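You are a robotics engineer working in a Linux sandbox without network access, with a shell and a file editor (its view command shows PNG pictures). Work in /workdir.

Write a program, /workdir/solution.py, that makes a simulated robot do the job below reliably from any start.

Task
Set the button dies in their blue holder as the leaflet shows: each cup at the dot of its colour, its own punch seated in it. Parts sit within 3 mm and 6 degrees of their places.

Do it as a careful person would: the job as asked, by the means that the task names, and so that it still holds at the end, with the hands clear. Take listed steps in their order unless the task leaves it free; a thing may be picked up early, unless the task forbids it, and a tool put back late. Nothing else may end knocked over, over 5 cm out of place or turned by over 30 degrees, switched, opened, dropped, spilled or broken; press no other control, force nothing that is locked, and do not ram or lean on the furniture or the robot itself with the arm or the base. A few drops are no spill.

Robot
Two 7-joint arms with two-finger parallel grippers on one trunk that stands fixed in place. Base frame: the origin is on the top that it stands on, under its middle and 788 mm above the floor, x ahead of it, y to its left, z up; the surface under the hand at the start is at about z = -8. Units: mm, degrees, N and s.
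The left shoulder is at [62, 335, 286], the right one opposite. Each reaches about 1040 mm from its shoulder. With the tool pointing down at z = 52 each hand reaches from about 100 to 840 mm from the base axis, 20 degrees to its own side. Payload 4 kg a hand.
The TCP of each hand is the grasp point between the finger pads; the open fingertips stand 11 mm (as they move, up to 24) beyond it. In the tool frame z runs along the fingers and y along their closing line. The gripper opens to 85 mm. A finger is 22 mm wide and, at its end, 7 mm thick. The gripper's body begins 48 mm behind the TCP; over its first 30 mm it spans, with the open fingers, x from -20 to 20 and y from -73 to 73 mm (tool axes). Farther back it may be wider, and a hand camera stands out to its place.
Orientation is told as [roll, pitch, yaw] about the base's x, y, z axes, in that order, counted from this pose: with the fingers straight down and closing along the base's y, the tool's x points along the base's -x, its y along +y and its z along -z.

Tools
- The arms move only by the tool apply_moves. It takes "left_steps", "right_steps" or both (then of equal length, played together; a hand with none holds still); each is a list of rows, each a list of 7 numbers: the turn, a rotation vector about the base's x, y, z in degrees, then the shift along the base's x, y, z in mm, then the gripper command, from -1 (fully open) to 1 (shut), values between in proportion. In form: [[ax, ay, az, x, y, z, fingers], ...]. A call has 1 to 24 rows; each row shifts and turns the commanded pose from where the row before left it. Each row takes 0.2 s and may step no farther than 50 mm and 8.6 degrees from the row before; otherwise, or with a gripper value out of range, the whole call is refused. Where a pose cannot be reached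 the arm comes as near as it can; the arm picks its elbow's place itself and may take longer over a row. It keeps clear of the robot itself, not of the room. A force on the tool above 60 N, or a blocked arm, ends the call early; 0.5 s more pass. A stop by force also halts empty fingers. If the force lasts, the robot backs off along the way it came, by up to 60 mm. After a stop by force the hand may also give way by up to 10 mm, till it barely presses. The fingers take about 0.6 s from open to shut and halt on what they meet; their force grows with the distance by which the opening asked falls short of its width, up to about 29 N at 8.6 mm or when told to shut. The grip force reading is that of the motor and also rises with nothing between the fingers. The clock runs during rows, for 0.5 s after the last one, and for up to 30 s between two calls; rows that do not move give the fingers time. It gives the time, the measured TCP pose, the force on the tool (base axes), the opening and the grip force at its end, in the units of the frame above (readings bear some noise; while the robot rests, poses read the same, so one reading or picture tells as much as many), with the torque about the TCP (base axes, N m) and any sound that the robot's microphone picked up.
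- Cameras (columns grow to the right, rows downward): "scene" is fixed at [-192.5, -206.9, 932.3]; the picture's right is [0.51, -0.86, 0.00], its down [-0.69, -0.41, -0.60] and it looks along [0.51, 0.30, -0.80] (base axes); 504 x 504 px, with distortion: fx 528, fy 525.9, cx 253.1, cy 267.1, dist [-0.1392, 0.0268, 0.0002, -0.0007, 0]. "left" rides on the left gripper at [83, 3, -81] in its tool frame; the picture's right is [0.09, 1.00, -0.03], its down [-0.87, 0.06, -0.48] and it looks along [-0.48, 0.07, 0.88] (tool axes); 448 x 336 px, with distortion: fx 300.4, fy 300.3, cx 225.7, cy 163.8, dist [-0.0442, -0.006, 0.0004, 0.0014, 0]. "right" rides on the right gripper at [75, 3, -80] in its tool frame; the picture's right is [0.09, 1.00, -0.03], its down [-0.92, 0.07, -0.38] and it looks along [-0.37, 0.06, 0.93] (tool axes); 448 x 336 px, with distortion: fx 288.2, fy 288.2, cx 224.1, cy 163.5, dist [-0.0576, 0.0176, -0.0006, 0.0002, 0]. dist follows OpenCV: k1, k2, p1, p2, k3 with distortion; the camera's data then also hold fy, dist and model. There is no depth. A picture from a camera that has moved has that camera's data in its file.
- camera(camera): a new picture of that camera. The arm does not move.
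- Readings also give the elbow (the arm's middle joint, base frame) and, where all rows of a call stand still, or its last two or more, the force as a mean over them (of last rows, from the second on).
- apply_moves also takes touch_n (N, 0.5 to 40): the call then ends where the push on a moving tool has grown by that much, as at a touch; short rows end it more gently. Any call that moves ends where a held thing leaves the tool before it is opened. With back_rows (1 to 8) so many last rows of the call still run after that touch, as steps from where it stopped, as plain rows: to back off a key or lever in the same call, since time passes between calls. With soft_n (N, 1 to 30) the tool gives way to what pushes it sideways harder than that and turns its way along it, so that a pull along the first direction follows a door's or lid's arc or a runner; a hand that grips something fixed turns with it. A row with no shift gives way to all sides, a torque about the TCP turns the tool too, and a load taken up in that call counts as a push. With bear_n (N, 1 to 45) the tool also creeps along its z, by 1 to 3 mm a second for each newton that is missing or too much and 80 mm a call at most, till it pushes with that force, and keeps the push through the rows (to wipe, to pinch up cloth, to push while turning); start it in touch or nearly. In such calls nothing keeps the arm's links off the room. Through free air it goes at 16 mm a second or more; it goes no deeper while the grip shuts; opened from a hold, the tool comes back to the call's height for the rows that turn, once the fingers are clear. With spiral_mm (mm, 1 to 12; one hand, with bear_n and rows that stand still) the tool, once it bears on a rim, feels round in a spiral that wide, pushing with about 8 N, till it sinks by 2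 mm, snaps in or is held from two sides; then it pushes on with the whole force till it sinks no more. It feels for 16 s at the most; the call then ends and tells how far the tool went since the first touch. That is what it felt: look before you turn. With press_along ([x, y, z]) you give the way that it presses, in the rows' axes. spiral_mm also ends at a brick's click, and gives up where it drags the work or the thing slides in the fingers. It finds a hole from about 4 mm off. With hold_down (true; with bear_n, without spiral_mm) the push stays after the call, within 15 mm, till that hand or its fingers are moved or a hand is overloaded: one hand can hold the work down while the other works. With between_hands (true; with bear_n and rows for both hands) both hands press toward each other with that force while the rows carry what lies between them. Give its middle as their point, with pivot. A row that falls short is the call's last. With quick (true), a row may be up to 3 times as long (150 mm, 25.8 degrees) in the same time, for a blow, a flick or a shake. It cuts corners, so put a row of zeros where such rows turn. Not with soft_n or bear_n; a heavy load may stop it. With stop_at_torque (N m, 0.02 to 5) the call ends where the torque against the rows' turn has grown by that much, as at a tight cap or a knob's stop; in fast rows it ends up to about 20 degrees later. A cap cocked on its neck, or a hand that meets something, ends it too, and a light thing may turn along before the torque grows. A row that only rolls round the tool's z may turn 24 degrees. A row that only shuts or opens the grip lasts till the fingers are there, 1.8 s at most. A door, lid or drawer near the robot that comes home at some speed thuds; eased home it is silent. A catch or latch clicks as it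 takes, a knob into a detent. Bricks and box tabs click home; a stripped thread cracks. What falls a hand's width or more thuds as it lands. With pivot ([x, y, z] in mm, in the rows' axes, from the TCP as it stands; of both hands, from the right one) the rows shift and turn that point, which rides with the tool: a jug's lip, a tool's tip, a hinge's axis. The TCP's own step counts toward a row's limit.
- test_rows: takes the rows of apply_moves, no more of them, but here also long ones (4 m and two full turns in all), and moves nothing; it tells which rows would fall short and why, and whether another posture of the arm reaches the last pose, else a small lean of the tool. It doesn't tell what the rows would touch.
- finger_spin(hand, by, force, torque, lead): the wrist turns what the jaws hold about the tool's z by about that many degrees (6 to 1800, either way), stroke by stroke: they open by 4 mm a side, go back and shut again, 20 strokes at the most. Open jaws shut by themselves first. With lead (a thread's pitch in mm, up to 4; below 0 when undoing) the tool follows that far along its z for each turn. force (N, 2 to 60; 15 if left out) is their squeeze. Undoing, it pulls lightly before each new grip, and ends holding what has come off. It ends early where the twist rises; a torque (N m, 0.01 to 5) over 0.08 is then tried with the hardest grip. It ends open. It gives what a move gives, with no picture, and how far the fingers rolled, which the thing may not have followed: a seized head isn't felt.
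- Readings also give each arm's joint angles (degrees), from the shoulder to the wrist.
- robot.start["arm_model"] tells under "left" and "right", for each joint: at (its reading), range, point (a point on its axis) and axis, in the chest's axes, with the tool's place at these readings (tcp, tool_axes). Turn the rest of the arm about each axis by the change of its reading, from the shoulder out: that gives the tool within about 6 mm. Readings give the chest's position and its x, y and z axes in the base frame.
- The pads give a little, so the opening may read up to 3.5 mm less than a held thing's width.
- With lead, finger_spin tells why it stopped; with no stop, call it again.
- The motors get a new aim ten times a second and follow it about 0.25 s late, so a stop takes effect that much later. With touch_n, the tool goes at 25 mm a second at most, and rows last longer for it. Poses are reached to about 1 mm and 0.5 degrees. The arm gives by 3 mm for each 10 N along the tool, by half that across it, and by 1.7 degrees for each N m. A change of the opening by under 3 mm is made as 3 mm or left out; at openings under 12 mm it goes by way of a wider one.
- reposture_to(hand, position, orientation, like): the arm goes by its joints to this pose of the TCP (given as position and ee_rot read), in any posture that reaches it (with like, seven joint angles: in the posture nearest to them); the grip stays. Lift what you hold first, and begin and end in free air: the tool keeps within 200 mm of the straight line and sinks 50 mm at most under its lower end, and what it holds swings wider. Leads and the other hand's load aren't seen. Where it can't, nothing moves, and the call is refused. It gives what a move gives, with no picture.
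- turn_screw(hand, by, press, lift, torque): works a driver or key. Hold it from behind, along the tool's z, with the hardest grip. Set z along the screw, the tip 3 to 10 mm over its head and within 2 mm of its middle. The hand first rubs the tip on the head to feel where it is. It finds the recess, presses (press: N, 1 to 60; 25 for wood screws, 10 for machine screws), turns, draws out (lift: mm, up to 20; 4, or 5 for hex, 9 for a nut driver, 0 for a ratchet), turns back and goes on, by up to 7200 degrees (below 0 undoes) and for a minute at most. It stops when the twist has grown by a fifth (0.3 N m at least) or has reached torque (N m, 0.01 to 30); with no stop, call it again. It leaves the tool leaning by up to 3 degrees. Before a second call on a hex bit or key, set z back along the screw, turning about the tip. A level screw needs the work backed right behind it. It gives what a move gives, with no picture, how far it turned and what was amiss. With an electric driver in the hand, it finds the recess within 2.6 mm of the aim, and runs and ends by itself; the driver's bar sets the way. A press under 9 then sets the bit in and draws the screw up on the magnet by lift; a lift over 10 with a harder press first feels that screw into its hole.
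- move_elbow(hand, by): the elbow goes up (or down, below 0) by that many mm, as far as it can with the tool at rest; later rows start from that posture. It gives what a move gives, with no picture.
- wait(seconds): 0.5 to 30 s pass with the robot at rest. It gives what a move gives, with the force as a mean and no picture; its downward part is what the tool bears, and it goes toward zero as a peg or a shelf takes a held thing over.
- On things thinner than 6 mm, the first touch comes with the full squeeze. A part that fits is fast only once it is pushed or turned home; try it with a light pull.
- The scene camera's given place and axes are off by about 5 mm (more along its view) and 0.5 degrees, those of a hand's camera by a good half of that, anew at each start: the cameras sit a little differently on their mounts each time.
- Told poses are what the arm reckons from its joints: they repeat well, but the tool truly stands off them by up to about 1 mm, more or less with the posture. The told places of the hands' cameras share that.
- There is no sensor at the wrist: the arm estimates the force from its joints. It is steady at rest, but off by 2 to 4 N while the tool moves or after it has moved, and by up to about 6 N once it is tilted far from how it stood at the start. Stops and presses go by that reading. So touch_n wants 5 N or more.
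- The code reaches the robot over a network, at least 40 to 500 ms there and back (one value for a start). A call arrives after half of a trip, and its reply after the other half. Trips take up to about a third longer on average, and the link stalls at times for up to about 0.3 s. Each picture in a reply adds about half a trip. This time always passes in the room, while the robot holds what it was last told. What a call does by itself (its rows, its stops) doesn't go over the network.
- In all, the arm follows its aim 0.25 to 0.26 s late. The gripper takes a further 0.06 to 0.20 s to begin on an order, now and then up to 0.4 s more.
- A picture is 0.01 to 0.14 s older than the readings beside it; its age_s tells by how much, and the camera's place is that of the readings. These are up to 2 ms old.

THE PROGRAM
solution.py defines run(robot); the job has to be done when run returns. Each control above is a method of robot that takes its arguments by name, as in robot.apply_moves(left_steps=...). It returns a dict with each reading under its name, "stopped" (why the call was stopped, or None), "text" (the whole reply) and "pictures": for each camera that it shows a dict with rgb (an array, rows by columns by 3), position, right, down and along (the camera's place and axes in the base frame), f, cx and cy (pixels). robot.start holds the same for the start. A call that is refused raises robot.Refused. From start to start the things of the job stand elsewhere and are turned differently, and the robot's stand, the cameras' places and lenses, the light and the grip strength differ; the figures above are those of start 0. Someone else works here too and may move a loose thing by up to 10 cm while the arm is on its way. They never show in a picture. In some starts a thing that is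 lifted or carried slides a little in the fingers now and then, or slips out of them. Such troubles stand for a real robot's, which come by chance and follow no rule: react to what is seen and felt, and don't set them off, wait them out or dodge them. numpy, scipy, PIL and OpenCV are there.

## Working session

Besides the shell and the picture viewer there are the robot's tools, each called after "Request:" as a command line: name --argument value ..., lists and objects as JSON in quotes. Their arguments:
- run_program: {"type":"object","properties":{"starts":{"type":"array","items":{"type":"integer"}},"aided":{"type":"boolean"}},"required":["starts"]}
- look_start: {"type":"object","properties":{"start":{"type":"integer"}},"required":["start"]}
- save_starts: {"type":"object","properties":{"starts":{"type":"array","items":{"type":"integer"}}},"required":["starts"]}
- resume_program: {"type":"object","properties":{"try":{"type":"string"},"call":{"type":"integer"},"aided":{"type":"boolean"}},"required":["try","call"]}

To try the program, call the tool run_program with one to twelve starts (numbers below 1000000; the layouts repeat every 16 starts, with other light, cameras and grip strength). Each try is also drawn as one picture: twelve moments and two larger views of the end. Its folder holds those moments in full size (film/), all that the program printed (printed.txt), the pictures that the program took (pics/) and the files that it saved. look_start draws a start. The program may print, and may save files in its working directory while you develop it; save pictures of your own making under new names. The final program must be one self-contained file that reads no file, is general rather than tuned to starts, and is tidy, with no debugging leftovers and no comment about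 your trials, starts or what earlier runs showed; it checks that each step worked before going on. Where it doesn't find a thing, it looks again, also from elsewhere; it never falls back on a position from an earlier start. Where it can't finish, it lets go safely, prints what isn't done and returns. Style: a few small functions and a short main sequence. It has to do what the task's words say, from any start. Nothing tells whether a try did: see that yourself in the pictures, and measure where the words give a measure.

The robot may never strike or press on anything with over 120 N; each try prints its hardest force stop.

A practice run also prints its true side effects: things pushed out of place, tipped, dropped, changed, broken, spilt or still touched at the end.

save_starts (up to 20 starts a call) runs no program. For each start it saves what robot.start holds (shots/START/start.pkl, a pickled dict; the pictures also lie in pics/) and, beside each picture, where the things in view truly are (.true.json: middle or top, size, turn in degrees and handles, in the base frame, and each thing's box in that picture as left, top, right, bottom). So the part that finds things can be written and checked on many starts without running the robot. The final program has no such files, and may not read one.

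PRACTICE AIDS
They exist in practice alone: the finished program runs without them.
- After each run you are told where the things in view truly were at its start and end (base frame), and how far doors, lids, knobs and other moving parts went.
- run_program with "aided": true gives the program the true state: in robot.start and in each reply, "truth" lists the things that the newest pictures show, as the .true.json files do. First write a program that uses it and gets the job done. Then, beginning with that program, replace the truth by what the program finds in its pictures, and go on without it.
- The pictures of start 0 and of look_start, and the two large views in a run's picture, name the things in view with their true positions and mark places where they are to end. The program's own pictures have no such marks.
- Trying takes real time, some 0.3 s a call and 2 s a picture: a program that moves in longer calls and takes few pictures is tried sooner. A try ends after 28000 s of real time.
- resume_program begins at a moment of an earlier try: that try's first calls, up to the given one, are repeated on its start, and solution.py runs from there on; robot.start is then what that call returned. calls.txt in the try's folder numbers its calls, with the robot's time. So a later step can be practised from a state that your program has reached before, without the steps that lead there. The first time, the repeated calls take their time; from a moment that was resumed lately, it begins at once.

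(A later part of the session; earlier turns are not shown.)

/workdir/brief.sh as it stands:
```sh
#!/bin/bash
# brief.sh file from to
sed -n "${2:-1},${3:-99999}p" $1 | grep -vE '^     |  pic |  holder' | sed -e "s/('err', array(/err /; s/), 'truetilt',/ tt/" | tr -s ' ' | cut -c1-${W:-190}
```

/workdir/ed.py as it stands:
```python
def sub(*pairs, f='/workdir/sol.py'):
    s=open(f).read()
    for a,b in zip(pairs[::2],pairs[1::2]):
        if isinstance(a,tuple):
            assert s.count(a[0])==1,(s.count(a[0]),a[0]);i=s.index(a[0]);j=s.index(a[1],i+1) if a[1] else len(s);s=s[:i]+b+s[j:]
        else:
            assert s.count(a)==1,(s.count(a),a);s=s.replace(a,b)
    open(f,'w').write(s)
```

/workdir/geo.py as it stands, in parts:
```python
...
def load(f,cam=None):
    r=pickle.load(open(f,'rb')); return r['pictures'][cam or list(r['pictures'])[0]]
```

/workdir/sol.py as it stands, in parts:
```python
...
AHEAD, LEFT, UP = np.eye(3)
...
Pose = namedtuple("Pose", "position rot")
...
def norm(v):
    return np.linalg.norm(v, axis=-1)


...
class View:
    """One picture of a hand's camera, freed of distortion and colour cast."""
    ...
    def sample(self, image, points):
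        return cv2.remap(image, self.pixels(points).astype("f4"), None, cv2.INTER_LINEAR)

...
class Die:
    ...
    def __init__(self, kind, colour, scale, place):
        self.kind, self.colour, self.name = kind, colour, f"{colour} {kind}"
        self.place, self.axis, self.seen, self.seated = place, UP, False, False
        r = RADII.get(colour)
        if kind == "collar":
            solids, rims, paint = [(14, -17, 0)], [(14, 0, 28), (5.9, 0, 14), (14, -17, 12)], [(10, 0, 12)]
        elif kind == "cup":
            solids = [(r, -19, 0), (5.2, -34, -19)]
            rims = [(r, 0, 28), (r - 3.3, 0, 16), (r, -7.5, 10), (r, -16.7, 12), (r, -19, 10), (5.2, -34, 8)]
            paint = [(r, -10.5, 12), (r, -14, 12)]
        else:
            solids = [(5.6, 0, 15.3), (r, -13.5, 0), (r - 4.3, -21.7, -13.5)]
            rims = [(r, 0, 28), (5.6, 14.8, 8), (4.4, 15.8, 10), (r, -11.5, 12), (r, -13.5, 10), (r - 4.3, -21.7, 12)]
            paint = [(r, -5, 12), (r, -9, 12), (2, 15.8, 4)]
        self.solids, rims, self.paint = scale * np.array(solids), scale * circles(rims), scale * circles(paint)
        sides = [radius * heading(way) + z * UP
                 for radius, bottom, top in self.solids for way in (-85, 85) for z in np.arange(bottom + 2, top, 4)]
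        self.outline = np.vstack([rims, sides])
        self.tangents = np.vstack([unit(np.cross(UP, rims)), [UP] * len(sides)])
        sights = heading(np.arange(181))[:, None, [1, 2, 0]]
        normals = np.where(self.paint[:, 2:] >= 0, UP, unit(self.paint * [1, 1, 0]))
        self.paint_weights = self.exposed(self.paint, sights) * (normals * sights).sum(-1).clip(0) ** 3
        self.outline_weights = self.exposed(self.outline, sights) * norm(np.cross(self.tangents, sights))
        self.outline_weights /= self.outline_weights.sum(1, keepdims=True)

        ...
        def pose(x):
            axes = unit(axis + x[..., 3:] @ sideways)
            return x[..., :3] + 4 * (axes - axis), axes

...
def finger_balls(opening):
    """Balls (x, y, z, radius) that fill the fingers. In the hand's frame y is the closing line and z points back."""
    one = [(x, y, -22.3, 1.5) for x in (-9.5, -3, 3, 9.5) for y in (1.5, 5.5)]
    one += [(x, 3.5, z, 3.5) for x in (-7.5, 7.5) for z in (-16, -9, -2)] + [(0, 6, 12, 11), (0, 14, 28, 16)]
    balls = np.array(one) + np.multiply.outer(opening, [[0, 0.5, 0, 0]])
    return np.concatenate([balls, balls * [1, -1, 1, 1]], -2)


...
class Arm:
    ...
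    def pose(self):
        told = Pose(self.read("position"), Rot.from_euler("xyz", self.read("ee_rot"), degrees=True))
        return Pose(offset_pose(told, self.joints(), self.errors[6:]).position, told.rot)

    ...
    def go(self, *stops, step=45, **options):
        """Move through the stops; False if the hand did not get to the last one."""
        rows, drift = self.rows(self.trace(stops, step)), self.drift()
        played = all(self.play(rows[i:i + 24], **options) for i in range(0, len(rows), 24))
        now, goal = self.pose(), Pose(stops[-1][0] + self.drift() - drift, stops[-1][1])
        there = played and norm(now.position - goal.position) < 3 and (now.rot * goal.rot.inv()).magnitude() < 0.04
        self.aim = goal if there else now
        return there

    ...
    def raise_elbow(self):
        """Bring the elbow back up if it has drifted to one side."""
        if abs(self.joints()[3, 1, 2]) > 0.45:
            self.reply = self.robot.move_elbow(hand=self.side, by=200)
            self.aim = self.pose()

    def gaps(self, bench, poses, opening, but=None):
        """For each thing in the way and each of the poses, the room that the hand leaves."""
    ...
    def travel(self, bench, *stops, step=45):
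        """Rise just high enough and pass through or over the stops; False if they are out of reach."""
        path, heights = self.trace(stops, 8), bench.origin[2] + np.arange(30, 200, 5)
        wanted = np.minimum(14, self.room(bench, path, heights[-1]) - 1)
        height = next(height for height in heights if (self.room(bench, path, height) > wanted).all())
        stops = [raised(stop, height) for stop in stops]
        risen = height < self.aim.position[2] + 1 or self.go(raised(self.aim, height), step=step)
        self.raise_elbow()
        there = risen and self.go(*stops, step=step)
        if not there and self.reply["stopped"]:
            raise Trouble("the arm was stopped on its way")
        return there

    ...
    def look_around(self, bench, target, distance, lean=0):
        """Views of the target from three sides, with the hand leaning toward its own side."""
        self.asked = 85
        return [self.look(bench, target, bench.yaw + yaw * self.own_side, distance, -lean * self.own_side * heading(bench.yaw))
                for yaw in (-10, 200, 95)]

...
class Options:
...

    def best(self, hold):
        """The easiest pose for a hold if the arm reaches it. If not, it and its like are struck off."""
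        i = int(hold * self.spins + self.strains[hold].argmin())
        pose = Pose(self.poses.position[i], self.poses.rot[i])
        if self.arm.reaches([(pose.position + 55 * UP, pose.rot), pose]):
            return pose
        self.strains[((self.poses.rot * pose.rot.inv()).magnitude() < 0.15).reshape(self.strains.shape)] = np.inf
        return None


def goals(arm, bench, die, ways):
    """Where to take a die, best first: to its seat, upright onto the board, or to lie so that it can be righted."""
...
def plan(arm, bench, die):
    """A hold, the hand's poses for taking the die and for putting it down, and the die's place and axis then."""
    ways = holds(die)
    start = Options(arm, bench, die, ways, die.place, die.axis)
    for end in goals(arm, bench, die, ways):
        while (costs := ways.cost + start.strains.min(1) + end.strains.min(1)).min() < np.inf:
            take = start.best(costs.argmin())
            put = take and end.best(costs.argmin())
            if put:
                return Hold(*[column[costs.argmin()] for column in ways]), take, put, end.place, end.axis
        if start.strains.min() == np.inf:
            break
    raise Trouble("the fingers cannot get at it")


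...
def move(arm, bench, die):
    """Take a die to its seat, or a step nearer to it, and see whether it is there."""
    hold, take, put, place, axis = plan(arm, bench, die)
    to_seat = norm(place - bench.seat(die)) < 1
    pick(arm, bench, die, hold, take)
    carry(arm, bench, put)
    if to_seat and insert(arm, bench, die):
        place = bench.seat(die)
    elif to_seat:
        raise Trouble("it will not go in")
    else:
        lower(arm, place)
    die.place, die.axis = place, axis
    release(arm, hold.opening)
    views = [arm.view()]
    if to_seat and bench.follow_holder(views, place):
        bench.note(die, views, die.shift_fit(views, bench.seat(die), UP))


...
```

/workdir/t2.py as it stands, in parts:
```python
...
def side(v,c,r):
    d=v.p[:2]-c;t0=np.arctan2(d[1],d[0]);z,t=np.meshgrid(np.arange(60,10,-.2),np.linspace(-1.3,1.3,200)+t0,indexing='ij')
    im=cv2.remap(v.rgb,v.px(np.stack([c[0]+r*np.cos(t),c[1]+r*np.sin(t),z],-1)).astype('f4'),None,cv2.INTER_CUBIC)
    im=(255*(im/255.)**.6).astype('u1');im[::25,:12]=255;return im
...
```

```bash
cd /workdir && ./brief.sh runs/011_start19/out.txt | grep -E 'CAL|PLAN|INSERT|ELBOW|SHORT|unreach|^[a-z]|HOLDER' | cut -c1-170
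```

```text
 ELBOW [ 97.1 53.5 54.4 80. -25.7 82. -57.9] [263.3 77.5 128.8]
CAL [ 0.6 2.9 -0.2 -0.3 0.1 -0.2 0. 0.1 0.1 -0.1 0.1 -0. 0. ] [268.3 -12.2 38.9 249.5 195.9 38.9]
 SHORT [ 301.9 -129.9 209.4] [ 301.8 -127.2 210.2]
 ELBOW [ 62.6 61.2 -46.4 33. 39.5 94.2 109.6] [251.8 305.2 210.2]
 PLAN yellow cup lean [0. 0. 0.] [0. 0. 8.8] w 26.7 44.7 take [ 0. 0. -84.8] put [ 0. 0. -84.8] goal [284.4 141.9 58.5] [0. 0. 1.] SEAT
yellow cup: it slipped out of the fingers
 PLAN yellow cup lean [0. 0. 0.] [0. 0. 8.8] w 26.7 44.7 take [0. 0. 5.2] put [ 0. 0. -84.8] goal [284.5 142.4 58.5] [0. 0. 1.] SEAT
INSERT yellow cup slid 0.5 high -0.5
 PLAN blue cup lean [0. 0. 0.] [0. 0. 8.8] w 34.7 52.7 take [ 0. 0. -84.8] put [ 0. 0. -84.8] goal [294. 39.1 58.5] [0. 0. 1.] SEAT
INSERT blue cup slid 1.0 high 0.4
 PLAN green cup lean [0. 0. 0.] [0. 0. 8.8] w 30.7 48.7 take [ 0. 0. -114.8] put [ 0. 0. -84.8] goal [288.6 90.9 58.5] [0. 0. 1.] SEAT
green cup: it slipped out of the fingers
 PLAN green cup lean [ -0. -55. -0.] [-17.9 0. -7.9] w 30.7 48.7 take [ 0. 34.4 -22.6] put [ 0. -55. 5.2] goal [205.8 202.1 50.5] [0. 0. 1.] SPOT
 ELBOW [ 41.3 62.3 -33.8 66.3 -5.4 60.9 100.4] [238.9 248.6 79.8]
 PLAN green cup lean [0. 0. 0.] [0. 0. 8.8] w 30.7 48.7 take [ 0. 0. -144.8] put [ 0. 0. -84.8] goal [289.3 92.4 58.5] [0. 0. 1.] SEAT
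 SHORT [289.1 89.6 98.8] [285. 90.5 100.3]
INSERT green cup slid 0.0 high -0.1
 PLAN black cup lean [0. 0. 0.] [0. 0. 8.8] w 39.5 57.5 take [ 0. 0. -84.8] put [ 0. 0. -84.8] goal [298.8 -17. 58.5] [0. 0. 1.] SEAT
INSERT black cup slid 1.5 high 0.3
 PLAN red cup lean [ 0. 10. 0.] [2.7 0. 8.6] w 23.8 41.8 take [ 0. 10. -84.8] put [ 0. 10. -84.8] goal [279.3 190.7 58.5] [0. 0. 1.] SEAT
red cup: it slipped out of the fingers
 ELBOW [ 50.5 47.5 -47.8 72.4 34.5 74.6 97.7] [215.9 202. 183.1]
 SHORT [179.9 171.3 101.4] [178.5 168.1 103.2]
 PLAN red cup lean [ -0. -60. -0.] [-18.7 0. 4.9] w 23.8 41.8 take [ 0. 32.9 -57.4] put [ -0. -60. 5.2] goal [280.3 191.7 58.5] [0. 0. 1.] SEAT
INSERT red cup slid 1.0 high -1.2
 SHORT [261.1 189.1 116.8] [259. 185.5 117.5]
 ELBOW [ 23. 39.6 -47.4 104.9 35.5 74.2 97.9] [302.2 99.1 135.9]
 ELBOW [ 91. 37.5 47.9 107.5 -14.2 64.2 -62.5] [270.3 76.9 130. ]
CAL [ 2.1 0.1 2.7 0.1 0.2 0.1 -0. -0. -0. -0.1 0. 0.1 0. ] [266.7 -12.5 38.6 248.3 197.1 38.6]
 SHORT [ 322.4 -151.5 210.6] [ 323.7 -148.4 209.9]
 PLAN yellow punch lean [0. 0. 0.] [ 0. 0. 26.5] w 11.6 29.6 take [ 0. 0. 95.2] put [ 0. 0. 95.2] goal [283.1 142.7 72.2] [0. 0. 1.] SEAT
yellow punch: the fingers did not get it
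 PLAN yellow punch lean [0. 0. 0.] [ 0. 0. 26.5] w 11.6 29.6 take [ 0. 0. 95.2] put [ 0. 0. 95.2] goal [282.8 143.2 72.2] [0. 0. 1.] SEAT
 SHORT [283.2 143.1 123.8] [279.8 144.3 124.6]
INSERT yellow punch slid 1.0 high -0.6
 PLAN green punch lean [0. 0. 0.] [ 0. 0. 26.5] w 11.6 29.6 take [ 0. 0. 95.2] put [ 0. 0. 95.2] goal [287.6 91.5 72.2] [0. 0. 1.] SEAT
INSERT green punch slid 0.0 high -0.8
 PLAN black punch lean [0. 0. 0.] [ 0. 0. 26.5] w 11.6 29.6 take [ 0. 0. 95.2] put [ 0. 0. 95.2] goal [297. -17.5 72.2] [0. 0. 1.] SEAT
black punch: it slipped out of the fingers
 PLAN black punch lean [0. 0. 0.] [ 0. 0. 26.5] w 11.6 29.6 take [ 0. 0. 80.2] put [ 0. 0. 95.2] goal [297.1 -17.3 72.2] [0. 0. 1.] SEAT
INSERT black punch slid 0.0 high 0.6
 PLAN red punch lean [0. 0. 0.] [ 0. 0. 26.5] w 11.6 29.6 take [ 0. 0. 95.2] put [ 0. 0. 95.2] goal [278.6 192.3 72.2] [0. 0. 1.] SEAT
INSERT red punch slid 1.0 high -0.4
 PLAN blue punch lean [0. 0. 0.] [ 0. 0. 26.5] w 11.6 29.6 take [ 0. 0. 95.2] put [ 0. 0. 95.2] goal [292.7 38.5 72.2] [0. 0. 1.] SEAT
INSERT blue punch slid 0.0 high -0.3
```

```bash
cd /workdir && f=runs/011_start20/out.txt; n=$(grep -n "fingers met" $f | head -1 | cut -d: -f1); sed -n "$((n-6)),$((n+3))p" $f | tr -s ' ' | cut -c1-200; echo; grep -B4 "does not reach" $f | tr -s ' ' | cut -c1-200; echo; f=runs/011_start19/out.txt; grep -B6 -A1 "did not get it" $f | tr -s ' ' | cut -c1-200; echo; grep -B3 -A3 "SHORT" $f | grep -vE 'NOTE|pic|holder' | tr -s ' ' | cut -c1-160 | head -32
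```

```text
 PLAN green cup lean [ -0. -90. -0.] [-15.8 0. -7.1] w 30.9 48.9 take [ -0. 0.5 -88.2] put [ -0. -0. -173.9] goal [219.6 152. 35.3] [-1. -0.1 0. ] SPOT
 r t 246.4 1 [225. 84.5 111.4] [ 0.2 0.5 -88.3] F [ 0.5 0.1 -1.7] o 49.3 J [ 67 31 -1 103 1 44 22] 
 pic 23 set_die/pick green cup
 NOTE green cup 1 ok 0.26 rival 0.16 yellow cup [226.4 77.1 34.9] tilt 91 az -88 offseat [-74.3 -6.3 -28.4] ('err', array([-0.1, -0.2, 0.1]), 'truetilt', 90)
 r t 247.4 1 [225.7 86. 81.2] [ 0.2 0.5 -88.3] F [ 0.5 -0.3 -0.4] o 49.3 J [ 67 35 -1 104 1 39 22] 
 r t 249.3 6 {'touch_n': 8} [225.1 85.3 58.1] [ 0.3 0.4 -88.3] F [-0.1 1.3 1.8] o 49.3 J [ 67 37 -1 105 1 36 21] stopped in row 6 (right hand): the force on the tool changed by as much as was asked; t
green cup: the fingers met something
 r t 250.0 1 [225. 85.5 58.2] [ 0.2 0.5 -88.3] F [-0.7 1.1 1.7] o 49.3 J [ 67 37 -1 105 1 36 21] 
 r t 251.4 4 [225.8 85.8 113.8] [ 0.2 0.6 -88.3] F [ 1.4 1.3 -0.9] o 49.3 J [ 66 31 -2 102 1 44 22] 
 r t 255.2 16 [236.6 91.8 196.7] [-0.2 -0.1 16.3] F [ 1.1 -0.4 -1.2] o 85.0 J [ 46 30 -31 93 17 62 113] 

 r t 665.2 1 [322.3 342.3 63.5] [ -0.3 10.1 -83.7] F [ 3.1 -0.3 0.5] o 23.1 J [64 64 -5 45 0 62 30] 
 r t 666.9 5 {'touch_n': 15} [322.4 342.8 83.3] [ -0.3 10.1 -83.7] F [ 1.4 -0.1 -0.9] o 23.1 J [64 63 -5 43 0 64 29] 
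 r t 667.8 1 [322.3 342.6 101.2] [ -0.3 10. -83.7] F [ 0.6 0.2 -0.2] o 23.1 J [64 62 -5 42 0 67 29] 
 SHORT [323.2 342.4 103.6] [322.3 342.6 101.2]
red cup: the arm does not reach its place
--
 NOTE green cup 3 ok 0.33 rival 0.21 yellow cup [226.2 76.5 34.7] tilt 91 az -88 offseat [-74.7 -6.9 -28.7] ('err', array([-0.3, 0.2, -0.1]), 'truetilt', 90)
 PLAN green cup lean [ -0. -90. -0.] [-15.8 0. -7.1] w 30.9 48.9 take [ 0. 0.6 -88.3] put [ -0. -0. -173.9] goal [219.6 152. 35.3] [-1. -0.1 0. ] SPOT
 r t 1139.8 1 [225. 86. 110.7] [ 0.2 0.4 -88.1] F [ 0.8 -0.9 -0.3] o 48.6 J [ 62 32 -8 102 6 44 17] 
 SHORT [226. 82.8 110.5] [225. 86. 110.7]
green cup: the arm does not reach it

 l t 741.0 3 [ 212.7 -109.8 123.5] [-0.2 0. 95.1] F [ 1.3 -0.3 0.6] o 29.6 J [64 33 -9 98 7 49 7] 
 pic 70 set_die/pick yellow punch
 NOTE yellow punch 1 ok 0.43 rival 0.26 yellow cup [ 213.5 -110.4 38.1] tilt 0 az 0 offseat [ -69.6 -253.2 -34.1] ('err', array([-0.5, -1.4, 0.7]), 'truetilt', 0)
 l t 742.7 1 [ 212.8 -110.9 93.6] [-0.1 0. 95.2] F [ 1. -2.8 0.3] o 29.6 J [64 36 -9 99 8 44 7] 
 l t 744.8 6 {'touch_n': 8} [ 212.6 -111. 63.5] [-0.1 -0.1 95.2] F [-1.6 -1.1 -0.5] o 29.6 J [ 66 39 -7 100 7 40 7] 
 l t 746.2 1 [ 212.6 -111. 63.6] [-0.1 -0.1 95.2] F [-1.5 -1.1 -0.5] o 0.0 J [ 65 39 -7 100 7 40 7] 
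yellow punch: the fingers did not get it
 l t 747.5 1 [ 212.6 -111. 63.5] [-0.1 -0.1 95.2] F [-1.5 -1.1 -0.5] o 11.9 J [ 65 39 -7 100 7 40 7] 

 r t 69.1 7 [ 317.2 -139.9 210.3] [ 0.2 -0.1 165.2] F [-0.2 1.3 -0.3] o 85.3 J [ 21 9 -16 116 3 55 -54] 
 r t 73.8 16 [ 301.8 -127.2 210.2] [ -0.1 -0.1 -90.1] F [-0.9 -1.8 0.4] o 85.3 J [ 11 10 -32 116 6 55 42] 
 SHORT [ 301.9 -129.9 209.4] [ 301.8 -127.2 210.2]
 collars []
--
 r t 461.1 1 [285. 90.5 100.3] [ 0. -0.1 -84.9] F [ 0.2 -0.5 -0.6] o 30.3 J [ 52 37 -14 96 11 47 23] 
 SHORT [289.1 89.6 98.8] [285. 90.5 100.3]
 r t 464.9 15 {'touch_n': 6} [287.6 89.7 68.3] [ 0. -0.1 -84.9] F [0.9 0.3 2.7] o 30.3 J [ 52 40 -13 98 12 43 22] stopped in row 15 (right hand): the force on t
 TOUCH -0.1
INSERT green cup slid 0.0 high -0.1
--
 r t 575.4 24 [188.3 168.1 102.2] [ 0.3 0. -147.3] F [ 0.8 -1.7 -0.8] o 84.7 J [ 91 41 25 89 -20 54 -25] 
 r t 577.6 7 [178.5 168.1 103.2] [ 0.1 0. 165.3] F [ 0.7 -0.1 -1.5] o 84.7 J [ 99 43 38 90 -30 56 -66] 
 SHORT [179.9 171.3 101.4] [178.5 168.1 103.2]
 r t 582.3 16 [198.7 143.8 100.9] [ 0.2 0.1 -89.7] F [-0.8 -0.6 -1.4] o 84.7 J [80 37 10 94 -8 48 23] 
--
INSERT red cup slid 1.0 high -1.2
 r t 629.0 1 [258.6 186.1 62.3] [ 0. -61.4 5.1] F [ 1.9 -0.7 0.6] o 42.5 J [100 60 4 95 71 62 28] 
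 r t 630.7 4 [259. 185.5 117.5] [ 0. -61.3 5.1] F [ 1.2 -0.2 -1.7] o 42.2 J [100 53 3 96 70 65 34] 
 SHORT [261.1 189.1 116.8] [259. 185.5 117.5]
--
 l t 721.0 24 [ 317.6 -143.2 209.6] [ 0.1 -0.3 157.5] F [-1.5 0. -1.7] o 85.3 J [ 64 35 5 74 -3 70 -35] 
 l t 723.3 7 [ 323.7 -148.4 209.9] [ 0. -0.3 -155.2] F [ 0.3 -1.6 -0.7] o 85.3 J [ 71 36 18 73 -12 71 -76] 
 SHORT [ 322.4 -151.5 210.6] [ 323.7 -148.4 209.9]
 l t 728.0 16 [ 291.9 -157.2 209.7] [ -0.1 0.1 100.2] F [-0.1 -2. -1.8] o 85.3 J [59 35 -8 74 5 69 11] 
--
 l t 825.7 1 [279.8 144.3 124.6] [-0.1 0.2 95.1] F [-1. 0.3 -2.8] o 11.6 J [ 32 15 -8 130 3 34 40] 
 SHORT [283.2 143.1 123.8] [279.8 144.3 124.6]
 l t 829.1 13 {'touch_n': 6} [282.5 142.9 98.3] [-0.1 0.2 95.1] F [ 1.7 1.4 -0.2] o 11.6 J [ 35 19 -5 131 3 28 40] stopped in row 13 (left hand): the force on t
 TOUCH -0.6
INSERT yellow punch slid 1.0 high -0.6
```

```bash
cd /workdir && f=runs/011_start19/out.txt; grep -A22 "did not get it" $f | grep NOTE | tr -s ' ' | cut -c1-200; cat > solution.py <<'E'
import numpy as np, pickle
def run(robot):
    np.set_printoptions(suppress=True, precision=1)
    def P(r, t=0): print(r['right_position'], r['right_ee_rot'], r['right_joint angles'], r['text'][:t])
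    P(robot.start)
    P(robot.apply_moves(right_steps=[[0,0,-5,0,0,-5,-1]]*10))
    for by in (-60, 200, -60, 200):
        P(robot.move_elbow(hand='right', by=by), 200)
        P(robot.apply_moves(right_steps=[[0,0,0,0,0,0,-1]]*2))
        P(robot.apply_moves(right_steps=[[0,0,0,0,0,20,-1],[0,0,0,0,0,-20,-1]]))
    # side pictures of the right fingers with the left camera
    r = robot.reposture_to(hand='right', position=[330, 0, 150], orientation=[0, 0, -90], like=[45,30,0,95,0,50,40]); P(r)
    r = robot.reposture_to(hand='left', position=[330, 130, 110], orientation=[0, 70, 180+90])
    print(r['left_position'], r['left_ee_rot'])
    out=[]
    for o in (85, 50, 30, 12):
        r = robot.apply_moves(right_steps=[[0,0,0,0,0,0,1-o/42.5]])
        c = robot.camera(camera='left')
        out.append((c['pictures']['left'], c['right_position'], c['right_ee_rot'], c['right_opening']))
    pickle.dump(out, open('side.pkl','wb'))
E
python - <<'E'
from scipy.spatial.transform import Rotation as R
for e in ([0,70,270],[0,-70,270],[0,70,90],[0,-70,90]):
    r=R.from_euler('xyz',e,degrees=True); print(e,r.apply([0,0,1]).round(2),r.apply([-83,3,81]).round(),r.apply([.48,.07,-.88]).round(2))
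E
```

```text
 NOTE yellow punch 3 ok 0.48 rival 0.29 yellow cup [266.6 -85. 37.3] tilt 0 az 0 offseat [ -16.2 -228.2 -34.9] ('err', array([-0.4, 0. , -0.2]), 'truetilt', 0)
 NOTE yellow punch 3 ok 0.43 rival 0.29 yellow cup [267. -85.4 37.3] tilt 0 az 0 offseat [ -15.9 -228.6 -34.9] ('err', array([-0. , -0.4, -0.2]), 'truetilt', 0)
[0, 70, 270] [-0.   -0.94  0.34] [  3. -48. 106.] [ 0.07  0.66 -0.75]
[0, -70, 270] [0.   0.94 0.34] [  3. 105. -50.] [ 0.07 -0.99  0.15]
[0, 70, 90] [0.   0.94 0.34] [ -3.  48. 106.] [-0.07 -0.66 -0.75]
[0, -70, 90] [-0.   -0.94  0.34] [  -3. -105.  -50.] [-0.07  0.99  0.15]
```

```bash
cd /workdir && python - <<'E'
from ed import sub
sub("position=[330, 0, 150], orientation=[0, 0, -90], like=[45,30,0,95,0,50,40]","position=[280, -60, 150], orientation=[0, 0, 90], like=[45,30,0,95,0,50,-140]",
"position=[330, 130, 110], orientation=[0, 70, 180+90])","position=[280, 30, 185], orientation=[0, -45, -90], like=[60,20,0,120,0,0,-140])",f='solution.py')
E
```

```text
(no output)
```

Request:
run_program --starts '[0]' --aided true

```text
start 0: the program crashed; ended at 44 s after 17 calls; force stops 0; side effects: none; picture: runs/012_start0/film.png
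truly, at the start (base frame, mm): red cup die middle [421.0, 223.0, 35.0], turned -102.0 degrees; red punch die middle [338.0, -202.0, 34.0], turned 94.0 degrees; yellow cup die middle [275.0, 201.0, 33.0], turned -97.0 degrees; yellow punch die middle [193.0, -187.0, 34.0], turned 129.0 degrees; green cup die middle [359.0, 201.0, 35.0], turned 157.0 degrees; green punch die middle [290.0, -232.0, 34.0], turned 36.0 degrees; blue cup die middle [308.0, 247.0, 35.0], turned 48.0 degrees; blue punch die middle [311.0, -291.0, 34.0], turned 46.0 degrees; black cup die middle [406.0, 152.0, 35.0], turned -78.0 degrees; black punch die middle [209.0, -249.0, 34.0], turned -39.0 degrees; die set leaflet middle [536.0, 51.0, 125.0], turned -102.0 degrees; die holder middle [317.0, -14.0, 27.0], turned -102.0 degrees; green work board middle [312.0, -13.0, 12.0], turned -102.0 degrees; starch bottle trigger middle [555.0, -189.0, 172.0], turned to -0.0 degrees (shut 0.0, open 20.0); iron heat dial middle [531.0, 359.0, 71.0], turned to 0.0 degrees (shut 0.0, open 270.0); coat button middle [408.0, 594.0, -1.0], turned -91.0 degrees
truly, at the end (base frame, mm): red punch die middle [338.0, -202.0, 34.0], turned 94.0 degrees; yellow cup die middle [275.0, 201.0, 33.0], turned -97.0 degrees; yellow punch die middle [193.0, -187.0, 34.0], turned 129.0 degrees; green cup die middle [359.0, 201.0, 35.0], turned 157.0 degrees; green punch die middle [290.0, -232.0, 34.0], turned 36.0 degrees; blue cup die middle [308.0, 247.0, 35.0], turned 48.0 degrees; blue punch die middle [311.0, -291.0, 34.0], turned 46.0 degrees; black cup die middle [406.0, 152.0, 35.0], turned -78.0 degrees; black punch die middle [209.0, -249.0, 34.0], turned -39.0 degrees; die holder middle [317.0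, -14.0, 27.0], turned -102.0 degrees; green work board middle [312.0, -13.0, 12.0], turned -102.0 degrees; die set leaflet middle [536.0, 51.0, 125.0], turned -102.0 degrees; starch bottle trigger middle [555.0, -189.0, 172.0], turned to -0.0 degrees (shut 0.0, open 20.0); starch bottle middle [571.0, -215.0, 105.0], turned -57.0 degrees; thread spool middle [302.0, -404.0, 18.0], turned -113.0 degrees; spare bobbin middle [187.0, -395.0, -2.0], turned -76.0 degrees
truly, parts that move: starch bottle trigger turns from 0 (shut) to 20 (open) degrees: -0 at the start, -0 to -0 on the way, -0 at the end; iron heat dial turns from 0 (shut) to 270 (open) degrees: 0 at the start, 0 to 0 on the way, 0 at the end
 29.3, 221.3] [0.1, -0.1, -49.8] [54.3, 27.0, 8.6, 87.5, -4.1, 65.7, 85.2] 
[375.4, 29.7, 221.5] [0.1, -0.1, -49.7] [87.7, 40.1, 68.6, 88.9, -37.9, 77.1, 115.2] clock: 5.6
left_position: [395.3, 475.7, 332.0]
left_ee_rot: [0.0, 0.1, -0.1]
left_force: [0.0, 0.0, 0.0]
left_ft_torque: [0.0, -0.01, -0.01]
left_opening: 85.3
left_gripper_force: 0.0
left_joint angl
[375.5, 29.5, 221.4] [0.1, -0.1, -49.7] [87.6, 40.1, 68.5, 88.8, -37.8, 77.1, 115.1] 
[375.2, 29.5, 220.9] [0.1, -0.1, -49.8] [87.3, 39.7, 67.7, 88.9, -37.3, 76.7, 114.6] 
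[375.4, 29.7, 221.3] [0.2, -0.1, -49.8] [58.2, 27.2, 14.6, 87.7, -7.1, 65.8, 87.9] clock: 10.9
left_position: [395.3, 475.7, 332.1]
left_ee_rot: [0.0, 0.0, -0.1]
left_force: [-0.1, -0.1, -0.1]
left_ft_torque: [0.01, 0.0, 0.0]
left_opening: 85.3
left_gripper_force: 0.1
left_joint ang
[375.4, 29.6, 221.2] [0.1, -0.1, -49.7] [58.3, 27.2, 14.6, 87.8, -7.1, 65.8, 87.9] 
[375.2, 29.4, 221.4] [0.1, -0.1, -49.8] [58.0, 27.1, 14.1, 87.7, -6.9, 65.9, 87.7] 
[375.3, 29.3, 221.1] [0.1, -0.1, -49.7] [87.4, 39.7, 67.7, 88.9, -37.3, 76.7, 114.6] clock: 16.1
left_position: [395.3, 475.7, 332.0]
left_ee_rot: [0.0, 0.1, -0.1]
left_force: [0.0, -0.1, -0.1]
left_ft_torque: [0.01, 0.0, 0.0]
left_opening: 85.3
left_gripper_force: 0.1
left_joint angl
[375.3, 29.4, 221.3] [0.1, -0.1, -49.7] [87.4, 39.6, 67.6, 88.9, -37.2, 76.7, 114.6] 
[375.8, 29.6, 221.0] [0.1, -0.1, -49.8] [87.4, 40.0, 68.1, 88.8, -37.6, 77.0, 114.9] 
[375.8, 29.8, 221.2] [0.2, -0.1, -49.8] [58.3, 27.2, 14.7, 87.7, -7.1, 65.8, 88.0] clock: 21.4
left_position: [395.3, 475.7, 332.1]
left_ee_rot: [0.0, 0.0, -0.1]
left_force: [0.0, -0.1, -0.1]
left_ft_torque: [0.01, 0.0, -0.01]
left_opening: 85.3
left_gripper_force: 0.0
left_joint an
[375.7, 29.7, 221.1] [0.2, -0.1, -49.7] [58.3, 27.2, 14.8, 87.7, -7.2, 65.9, 88.0] 
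[375.1, 29.5, 221.8] [0.1, -0.1, -49.8] [58.1, 27.1, 14.3, 87.7, -6.9, 65.9, 87.8] 
[280.2, -60.0, 150.2] [0.0, -0.2, 90.1] [62.5, 18.0, 15.1, 118.6, -6.8, 44.1, -133.1] 
[279.7, 29.8, 184.9] [0.3, -45.2, -90.3]
Traceback (most recent call last):
  File "solution.py", line 19, in run
    out.append((c['pictures']['left'], c['right_position'], c['right_ee_rot'], c['right_opening']))
                                       ~^^^^^^^^^^^^^^^^^^
KeyError: 'right_position'
```

```bash
cd /workdir && sed -i "s/c\['right_/r['right_/g" solution.py; head -c 600 runs/011_start19/calls.txt; ls runs/011_start19; sed -n 1,32p runs/011_start19/out.txt | grep -v pic | tr -s ' ' | cut -c1-150
```

```text
1 0.9 s apply_moves
2 6.5 s apply_moves
3 8.0 s apply_moves
4 10.2 s apply_moves
5 10.6 s camera
6 15.3 s apply_moves
7 15.6 s camera
8 21.6 s apply_moves
9 23.8 s apply_moves
10 24.1 s camera
11 28.5 s apply_moves
12 28.8 s camera
13 33.4 s apply_moves
14 33.7 s camera
15 39.6 s apply_moves
16 41.9 s apply_moves
17 42.2 s camera
18 45.1 s move_elbow
19 49.1 s apply_moves
20 49.5 s camera
21 60.6 s apply_moves
22 60.9 s camera
23 66.8 s apply_moves
24 69.1 s apply_moves
25 69.4 s camera
26 73.8 s apply_moves
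27 74.1 s camera
28 89.7 s apply_moves
29 90.0 s camera
30 92.5 s move_elbow
31 98.2 scalls.txt
film
film.png
log.pkl
out.txt
pics
printed.txt
solution.py
 l t 0.9 1 [440.5 609.8 300.1] [0. 0. 0.1] F [ 0. -1.5 0.5] o 85.3 J [ -21 23 23 79 -9 79 -135] 
 l t 6.5 24 [342. 557.1 405.4] [ -0.1 0.2 -160.1] F [ 0.6 -0.3 0.5] o 85.3 J [-36 6 2 81 0 91 19] 
 l t 8.0 3 [329.3 550.8 419. ] [ -0.2 0.2 180. ] F [-0.1 -1.7 -0.1] o 85.3 J [-37 4 1 81 0 94 39] 
 r t 10.2 6 [237.9 34.4 266.6] [ 0. -0.1 0.1] F [ 1.6 0.4 -1.3] o 85.3 J [ 61 15 -3 95 1 68 115] 
 r t 15.3 4 [271.8 66.3 193.4] [14.7 -2.5 14.5] F [-0.9 -2.5 0.1] o 85.3 J [ 47 19 -9 108 -9 41 144] 
 r t 21.6 24 [285.9 71.1 193.5] [ -13.2 6.8 -148.3] F [-0.7 -1.4 0.6] o 85.3 J [ 75 21 28 107 -28 46 1] 
 r t 23.8 7 [290.1 72.5 193.7] [-14.1 -5.2 165.6] F [-0.2 -0.4 0.3] o 85.3 J [ 82 23 39 107 -35 49 -39] 
 r t 28.5 16 [277.5 80.6 196.4] [ -1.5 15.2 -90.3] F [ 0.3 -1.8 0.6] o 85.3 J [ 65 20 13 106 -21 44 50] 
 r t 33.4 17 [297.7 77.6 131.6] [-21.8 3.7 14.3] F [-1.3 0.5 -0.6] o 85.3 J [ 65 45 -1 75 11 79 123] 
 r t 39.6 24 [271.5 77.5 129.5] [ 19.7 -9.8 -149.3] F [ 0.1 -0.6 -1.4] o 85.3 J [ 90 49 41 79 -16 78 -17] 
 r t 41.9 7 [263.3 77.5 128.8] [ 20.9 7.5 166.3] F [ 1.2 -0.2 -0.9] o 85.3 J [ 97 53 54 80 -25 82 -57] 
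 ELBOW [ 97.1 53.5 54.4 80. -25.7 82. -57.9] [263.3 77.5 128.8]
 r t 49.1 16 [278.5 58.3 140.4] [ 2. -22.4 -90.7] F [-1.3 -0.2 -1.5] o 85.3 J [ 57 44 -18 79 21 80 8] 
CAL [ 0.6 2.9 -0.2 -0.3 0.1 -0.2 0. 0.1 0.1 -0.1 0.1 -0. 0. ] [268.3 -12.2 38.9 249.5 195.9 38.9]
 r t 60.6 16 [ 292.4 -130.5 210.4] [-5.7 1.4 15.1] F [-0.3 0. -0.9] o 85.3 J [ 0 17 -56 114 20 62 129] 
 r t 66.8 24 [ 311.4 -138.2 210.5] [ 1. -1. -147.8] F [-1.3 -0.5 -0.1] o 85.3 J [ 17 10 -23 115 6 56 -12] 
 r t 69.1 7 [ 317.2 -139.9 210.3] [ 0.2 -0.1 165.2] F [-0.2 1.3 -0.3] o 85.3 J [ 21 9 -16 116 3 55 -54] 
 r t 73.8 16 [ 301.8 -127.2 210.2] [ -0.1 -0.1 -90.1] F [-0.9 -1.8 0.4] o 85.3 J [ 11 10 -32 116 6 55 42] 
 SHORT [ 301.9 -129.9 209.4] [ 301.8 -127.2 210.2]
 collars []
 NOTE black punch 3 ok 0.45 rival 0.27 black cup [ 230.3 -184.4 37.6] tilt 0 az 0 offseat [ -68.3 -167.3 -34.9] ('err', array([ 0.3, -0.4, 0.2]), 'tru
 NOTE blue punch 3 ok 0.43 rival 0.26 blue cup [ 356.1 -184.8 37.5] tilt 0 az 0 offseat [ 62.4 -223.3 -35. ] ('err', array([0.1, 0.2, 0.1]), 'truetilt
```

Request:
run_program --starts '[0]' --aided true

```text
start 0: the program ran to its end; ended at 50 s after 23 calls; force stops 0; side effects: none; picture: runs/013_start0/film.png
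truly, at the start (base frame, mm): red cup die middle [421.0, 223.0, 35.0], turned -102.0 degrees; red punch die middle [338.0, -202.0, 34.0], turned 94.0 degrees; yellow cup die middle [275.0, 201.0, 33.0], turned -97.0 degrees; yellow punch die middle [193.0, -187.0, 34.0], turned 129.0 degrees; green cup die middle [359.0, 201.0, 35.0], turned 157.0 degrees; green punch die middle [290.0, -232.0, 34.0], turned 36.0 degrees; blue cup die middle [308.0, 247.0, 35.0], turned 48.0 degrees; blue punch die middle [311.0, -291.0, 34.0], turned 46.0 degrees; black cup die middle [406.0, 152.0, 35.0], turned -78.0 degrees; black punch die middle [209.0, -249.0, 34.0], turned -39.0 degrees; die set leaflet middle [536.0, 51.0, 125.0], turned -102.0 degrees; die holder middle [317.0, -14.0, 27.0], turned -102.0 degrees; green work board middle [312.0, -13.0, 12.0], turned -102.0 degrees; starch bottle trigger middle [555.0, -189.0, 172.0], turned to -0.0 degrees (shut 0.0, open 20.0); iron heat dial middle [531.0, 359.0, 71.0], turned to 0.0 degrees (shut 0.0, open 270.0); coat button middle [408.0, 594.0, -1.0], turned -91.0 degrees
truly, at the end (base frame, mm): red punch die middle [338.0, -202.0, 34.0], turned 94.0 degrees; yellow cup die middle [275.0, 201.0, 33.0], turned -97.0 degrees; yellow punch die middle [193.0, -187.0, 34.0], turned 129.0 degrees; green cup die middle [359.0, 201.0, 35.0], turned 157.0 degrees; green punch die middle [290.0, -232.0, 34.0], turned 36.0 degrees; blue cup die middle [308.0, 247.0, 35.0], turned 48.0 degrees; blue punch die middle [311.0, -291.0, 34.0], turned 46.0 degrees; black punch die middle [209.0, -249.0, 34.0], turned -39.0 degrees; die holder middle [317.0, -14.0, 27.0], turned -102.0 degrees; green work board middle [312.0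, -13.0, 12.0], turned -102.0 degrees; die set leaflet middle [536.0, 51.0, 125.0], turned -102.0 degrees; starch bottle trigger middle [555.0, -189.0, 172.0], turned to -0.0 degrees (shut 0.0, open 20.0); starch bottle middle [571.0, -215.0, 105.0], turned -57.0 degrees; thread spool middle [302.0, -404.0, 18.0], turned -113.0 degrees; spare bobbin middle [187.0, -395.0, -2.0], turned -76.0 degrees; spare bobbin middle [250.0, -424.0, -2.0], turned -98.0 degrees
truly, parts that move: starch bottle trigger turns from 0 (shut) to 20 (open) degrees: -0 at the start, -0 to -0 on the way, -0 at the end; iron heat dial turns from 0 (shut) to 270 (open) degrees: 0 at the start, 0 to 0 on the way, 0 at the end
[375.5, 29.6, 271.4] [0.1, -0.1, 0.1] [48.1, 24.7, -0.7, 81.5, 0.3, 73.7, 131.3] 
[375.7, 29.3, 221.3] [0.1, -0.1, -49.8] [54.3, 27.0, 8.6, 87.5, -4.1, 65.7, 85.2] 
[375.4, 29.7, 221.5] [0.1, -0.1, -49.7] [87.7, 40.1, 68.6, 88.9, -37.9, 77.1, 115.2] clock: 5.6
left_position: [395.3, 475.7, 332.0]
left_ee_rot: [0.0, 0.1, -0.1]
left_force: [0.0, 0.0, 0.0]
left_ft_torque: [0.0, -0.01, -0.01]
left_opening: 85.3
left_gripper_force: 0.0
left_joint angl
[375.5, 29.5, 221.4] [0.1, -0.1, -49.7] [87.6, 40.1, 68.5, 88.8, -37.8, 77.1, 115.1] 
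[375.2, 29.5, 220.9] [0.1, -0.1, -49.8] [87.3, 39.7, 67.7, 88.9, -37.3, 76.7, 114.6] 
[375.4, 29.7, 221.3] [0.2, -0.1, -49.8] [58.2, 27.2, 14.6, 87.7, -7.1, 65.8, 87.9] clock: 10.9
left_position: [395.3, 475.7, 332.1]
left_ee_rot: [0.0, 0.0, -0.1]
left_force: [-0.1, -0.1, -0.1]
left_ft_torque: [0.01, 0.0, 0.0]
left_opening: 85.3
left_gripper_force: 0.1
left_joint ang
[375.4, 29.6, 221.2] [0.1, -0.1, -49.7] [58.3, 27.2, 14.6, 87.8, -7.1, 65.8, 87.9] 
[375.2, 29.4, 221.4] [0.1, -0.1, -49.8] [58.0, 27.1, 14.1, 87.7, -6.9, 65.9, 87.7] 
[375.3, 29.3, 221.1] [0.1, -0.1, -49.7] [87.4, 39.7, 67.7, 88.9, -37.3, 76.7, 114.6] clock: 16.1
left_position: [395.3, 475.7, 332.0]
left_ee_rot: [0.0, 0.1, -0.1]
left_force: [0.0, -0.1, -0.1]
left_ft_torque: [0.01, 0.0, 0.0]
left_opening: 85.3
left_gripper_force: 0.1
left_joint angl
[375.3, 29.4, 221.3] [0.1, -0.1, -49.7] [87.4, 39.6, 67.6, 88.9, -37.2, 76.7, 114.6] 
[375.8, 29.6, 221.0] [0.1, -0.1, -49.8] [87.4, 40.0, 68.1, 88.8, -37.6, 77.0, 114.9] 
[375.8, 29.8, 221.2] [0.2, -0.1, -49.8] [58.3, 27.2, 14.7, 87.7, -7.1, 65.8, 88.0] clock: 21.4
left_position: [395.3, 475.7, 332.1]
left_ee_rot: [0.0, 0.0, -0.1]
left_force: [0.0, -0.1, -0.1]
left_ft_torque: [0.01, 0.0, -0.01]
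left_opening: 85.3
left_gripper_force: 0.0
left_joint an
[375.7, 29.7, 221.1] [0.2, -0.1, -49.7] [58.3, 27.2, 14.8, 87.7, -7.2, 65.9, 88.0] 
[375.1, 29.5, 221.8] [0.1, -0.1, -49.8] [58.1, 27.1, 14.3, 87.7, -6.9, 65.9, 87.8] 
[280.2, -60.0, 150.2] [0.0, -0.2, 90.1] [62.5, 18.0, 15.1, 118.6, -6.8, 44.1, -133.1] 
[279.7, 29.8, 184.9] [0.3, -45.2, -90.3]
```

```bash
cd /workdir && cat > t34.py <<'E'
from data import *
ims=[]
for pic,p,r,o in pickle.load(open('runs/013_start0/side.pkl','rb')):
    v=View(pic,np.zeros((7,2,3)),np.zeros(13),np.ones(3)); R=Rot.from_euler('xyz',r,degrees=True)
    S=5;y,z=np.meshgrid(np.arange(-80,80,1/S),np.arange(65,-35,-1/S))
    P=p+np.stack([0*y,y,z],-1)@R.as_matrix().T
    im=(255*(v.sample(v.rgb,P)/255)**.55).astype('u1')[...,::-1].copy()
    for k in range(-30,61,10): cv2.putText(im,str(k),(2,int((65-k)*S)+4),0,.4,(0,0,255)); [cv2.circle(im,(int((80+j)*S),int((65-k)*S)),1,(0,0,255),-1) for j in range(-70,80,10)]
    for x,yy,zz,rr in finger_balls(o): cv2.circle(im,(int((80+yy)*S),int((65-zz)*S)),int(rr*S),(0,255,255),1)
    ims.append(im)
cv2.imwrite('v/a.png',np.vstack([np.hstack(ims[:2]),np.hstack(ims[2:])]))
E
python t34.py
```

```text
(no output)
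```

View /workdir/v/a.png

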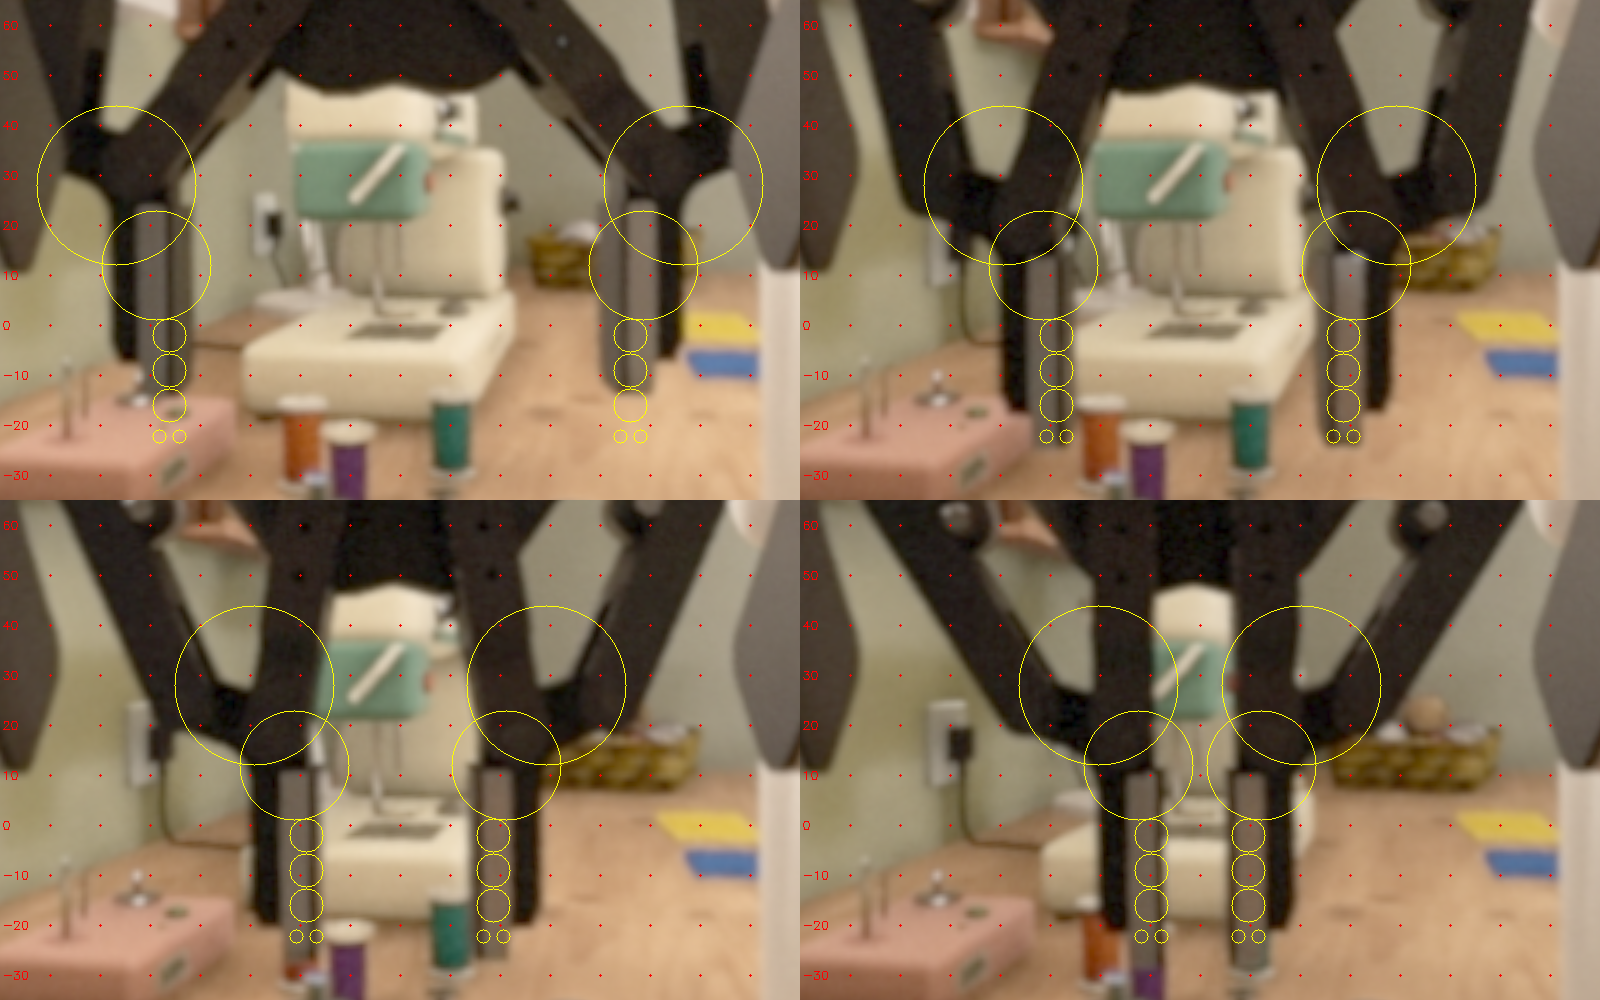

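```bash
cd /workdir && cat > e5.py <<'E'
from ed import sub
sub('''    one += [(x, 3.5, z, 3.5) for x in (-7.5, 7.5) for z in (-16, -9, -2)] + [(0, 6, 12, 11), (0, 14, 28, 16)]
''','''    one += [(x, y, z, 3.5) for x, y in ((-7.5, 3.5), (7.5, 3.5), (-4, 9.7), (4, 9.7)) for z in (-16, -9, -2)]
    one += [(0, 6, 12, 11), (0, 17, 28, 17)]
''',
('''        there = played and''','''        return there'''),
'''        there = played and norm(now.position - goal.position) < 5 and (now.rot * goal.rot.inv()).magnitude() < 0.05
        self.aim = Pose(0.75 * goal.position + 0.25 * now.position, goal.rot) if there else now
''',
'''        self.raise_elbow()
        there = risen''','''        there = risen''',
'''> 0.45:
            self.reply = self.robot.move_elbow(hand=self.side, by=200)
            self.aim = self.pose()
''','''> 0.35:
            self.reply = self.robot.move_elbow(hand=self.side, by=200)
''',
'''        self.asked = 85
        return [self.look''','''        self.asked = 85
        self.raise_elbow()
        return [self.look''',
'''    hold, take, put, place, axis = plan(arm, bench, die)
''','''    arm.raise_elbow()
    hold, take, put, place, axis = plan(arm, bench, die)
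    die.tried.append(take)
''',
'self.place, self.axis, self.seen, self.seated = place, UP, False, False','self.place, self.axis, self.seen, self.seated, self.tried = place, UP, False, False, []',
'''    def best(self, hold):''','''    def shun(self, pose, strain):
        """Add to the strain of a pose and of its like."""
        alike = (norm(self.poses.position - pose.position) < 20) & ((self.poses.rot * pose.rot.inv()).magnitude() < 0.15)
        self.strains[alike.reshape(self.strains.shape)] += strain

    def best(self, hold):''',
'''        self.strains[((self.poses.rot * pose.rot.inv()).magnitude() < 0.15).reshape(self.strains.shape)] = np.inf
''','''        self.shun(pose, np.inf)
''',
'''    for end in goals(arm''','''    for pose in die.tried:
        start.shun(pose, 25)
    for end in goals(arm''',
)
sub('> .45','> .35',f='dev.py')
E
python e5.py; cat sol.py dev.py drop.py > solution.py; (timeout 570 python t33.py 100 36 > v/o1.txt 2>&1 &  timeout 570 python t33.py 136 36 > v/o2.txt 2>&1; wait); cat v/o1.txt v/o2.txt | wc -l;  cat v/o1.txt v/o2.txt | grep -E 'FAIL|LOOP|lay.*lay'
```

```text
68
116 red cup holder [246.  96.] at [ -1. 153. -11.] tilt 90 az -172: FAIL 2s
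126 red punch holder [231. 105.] at [-67. 120.  -9.] tilt 127 az 81: [14/45 lay80] [15/15 lay80] [30/30 lay170] [15/15 lay50] FAIL 82s
```

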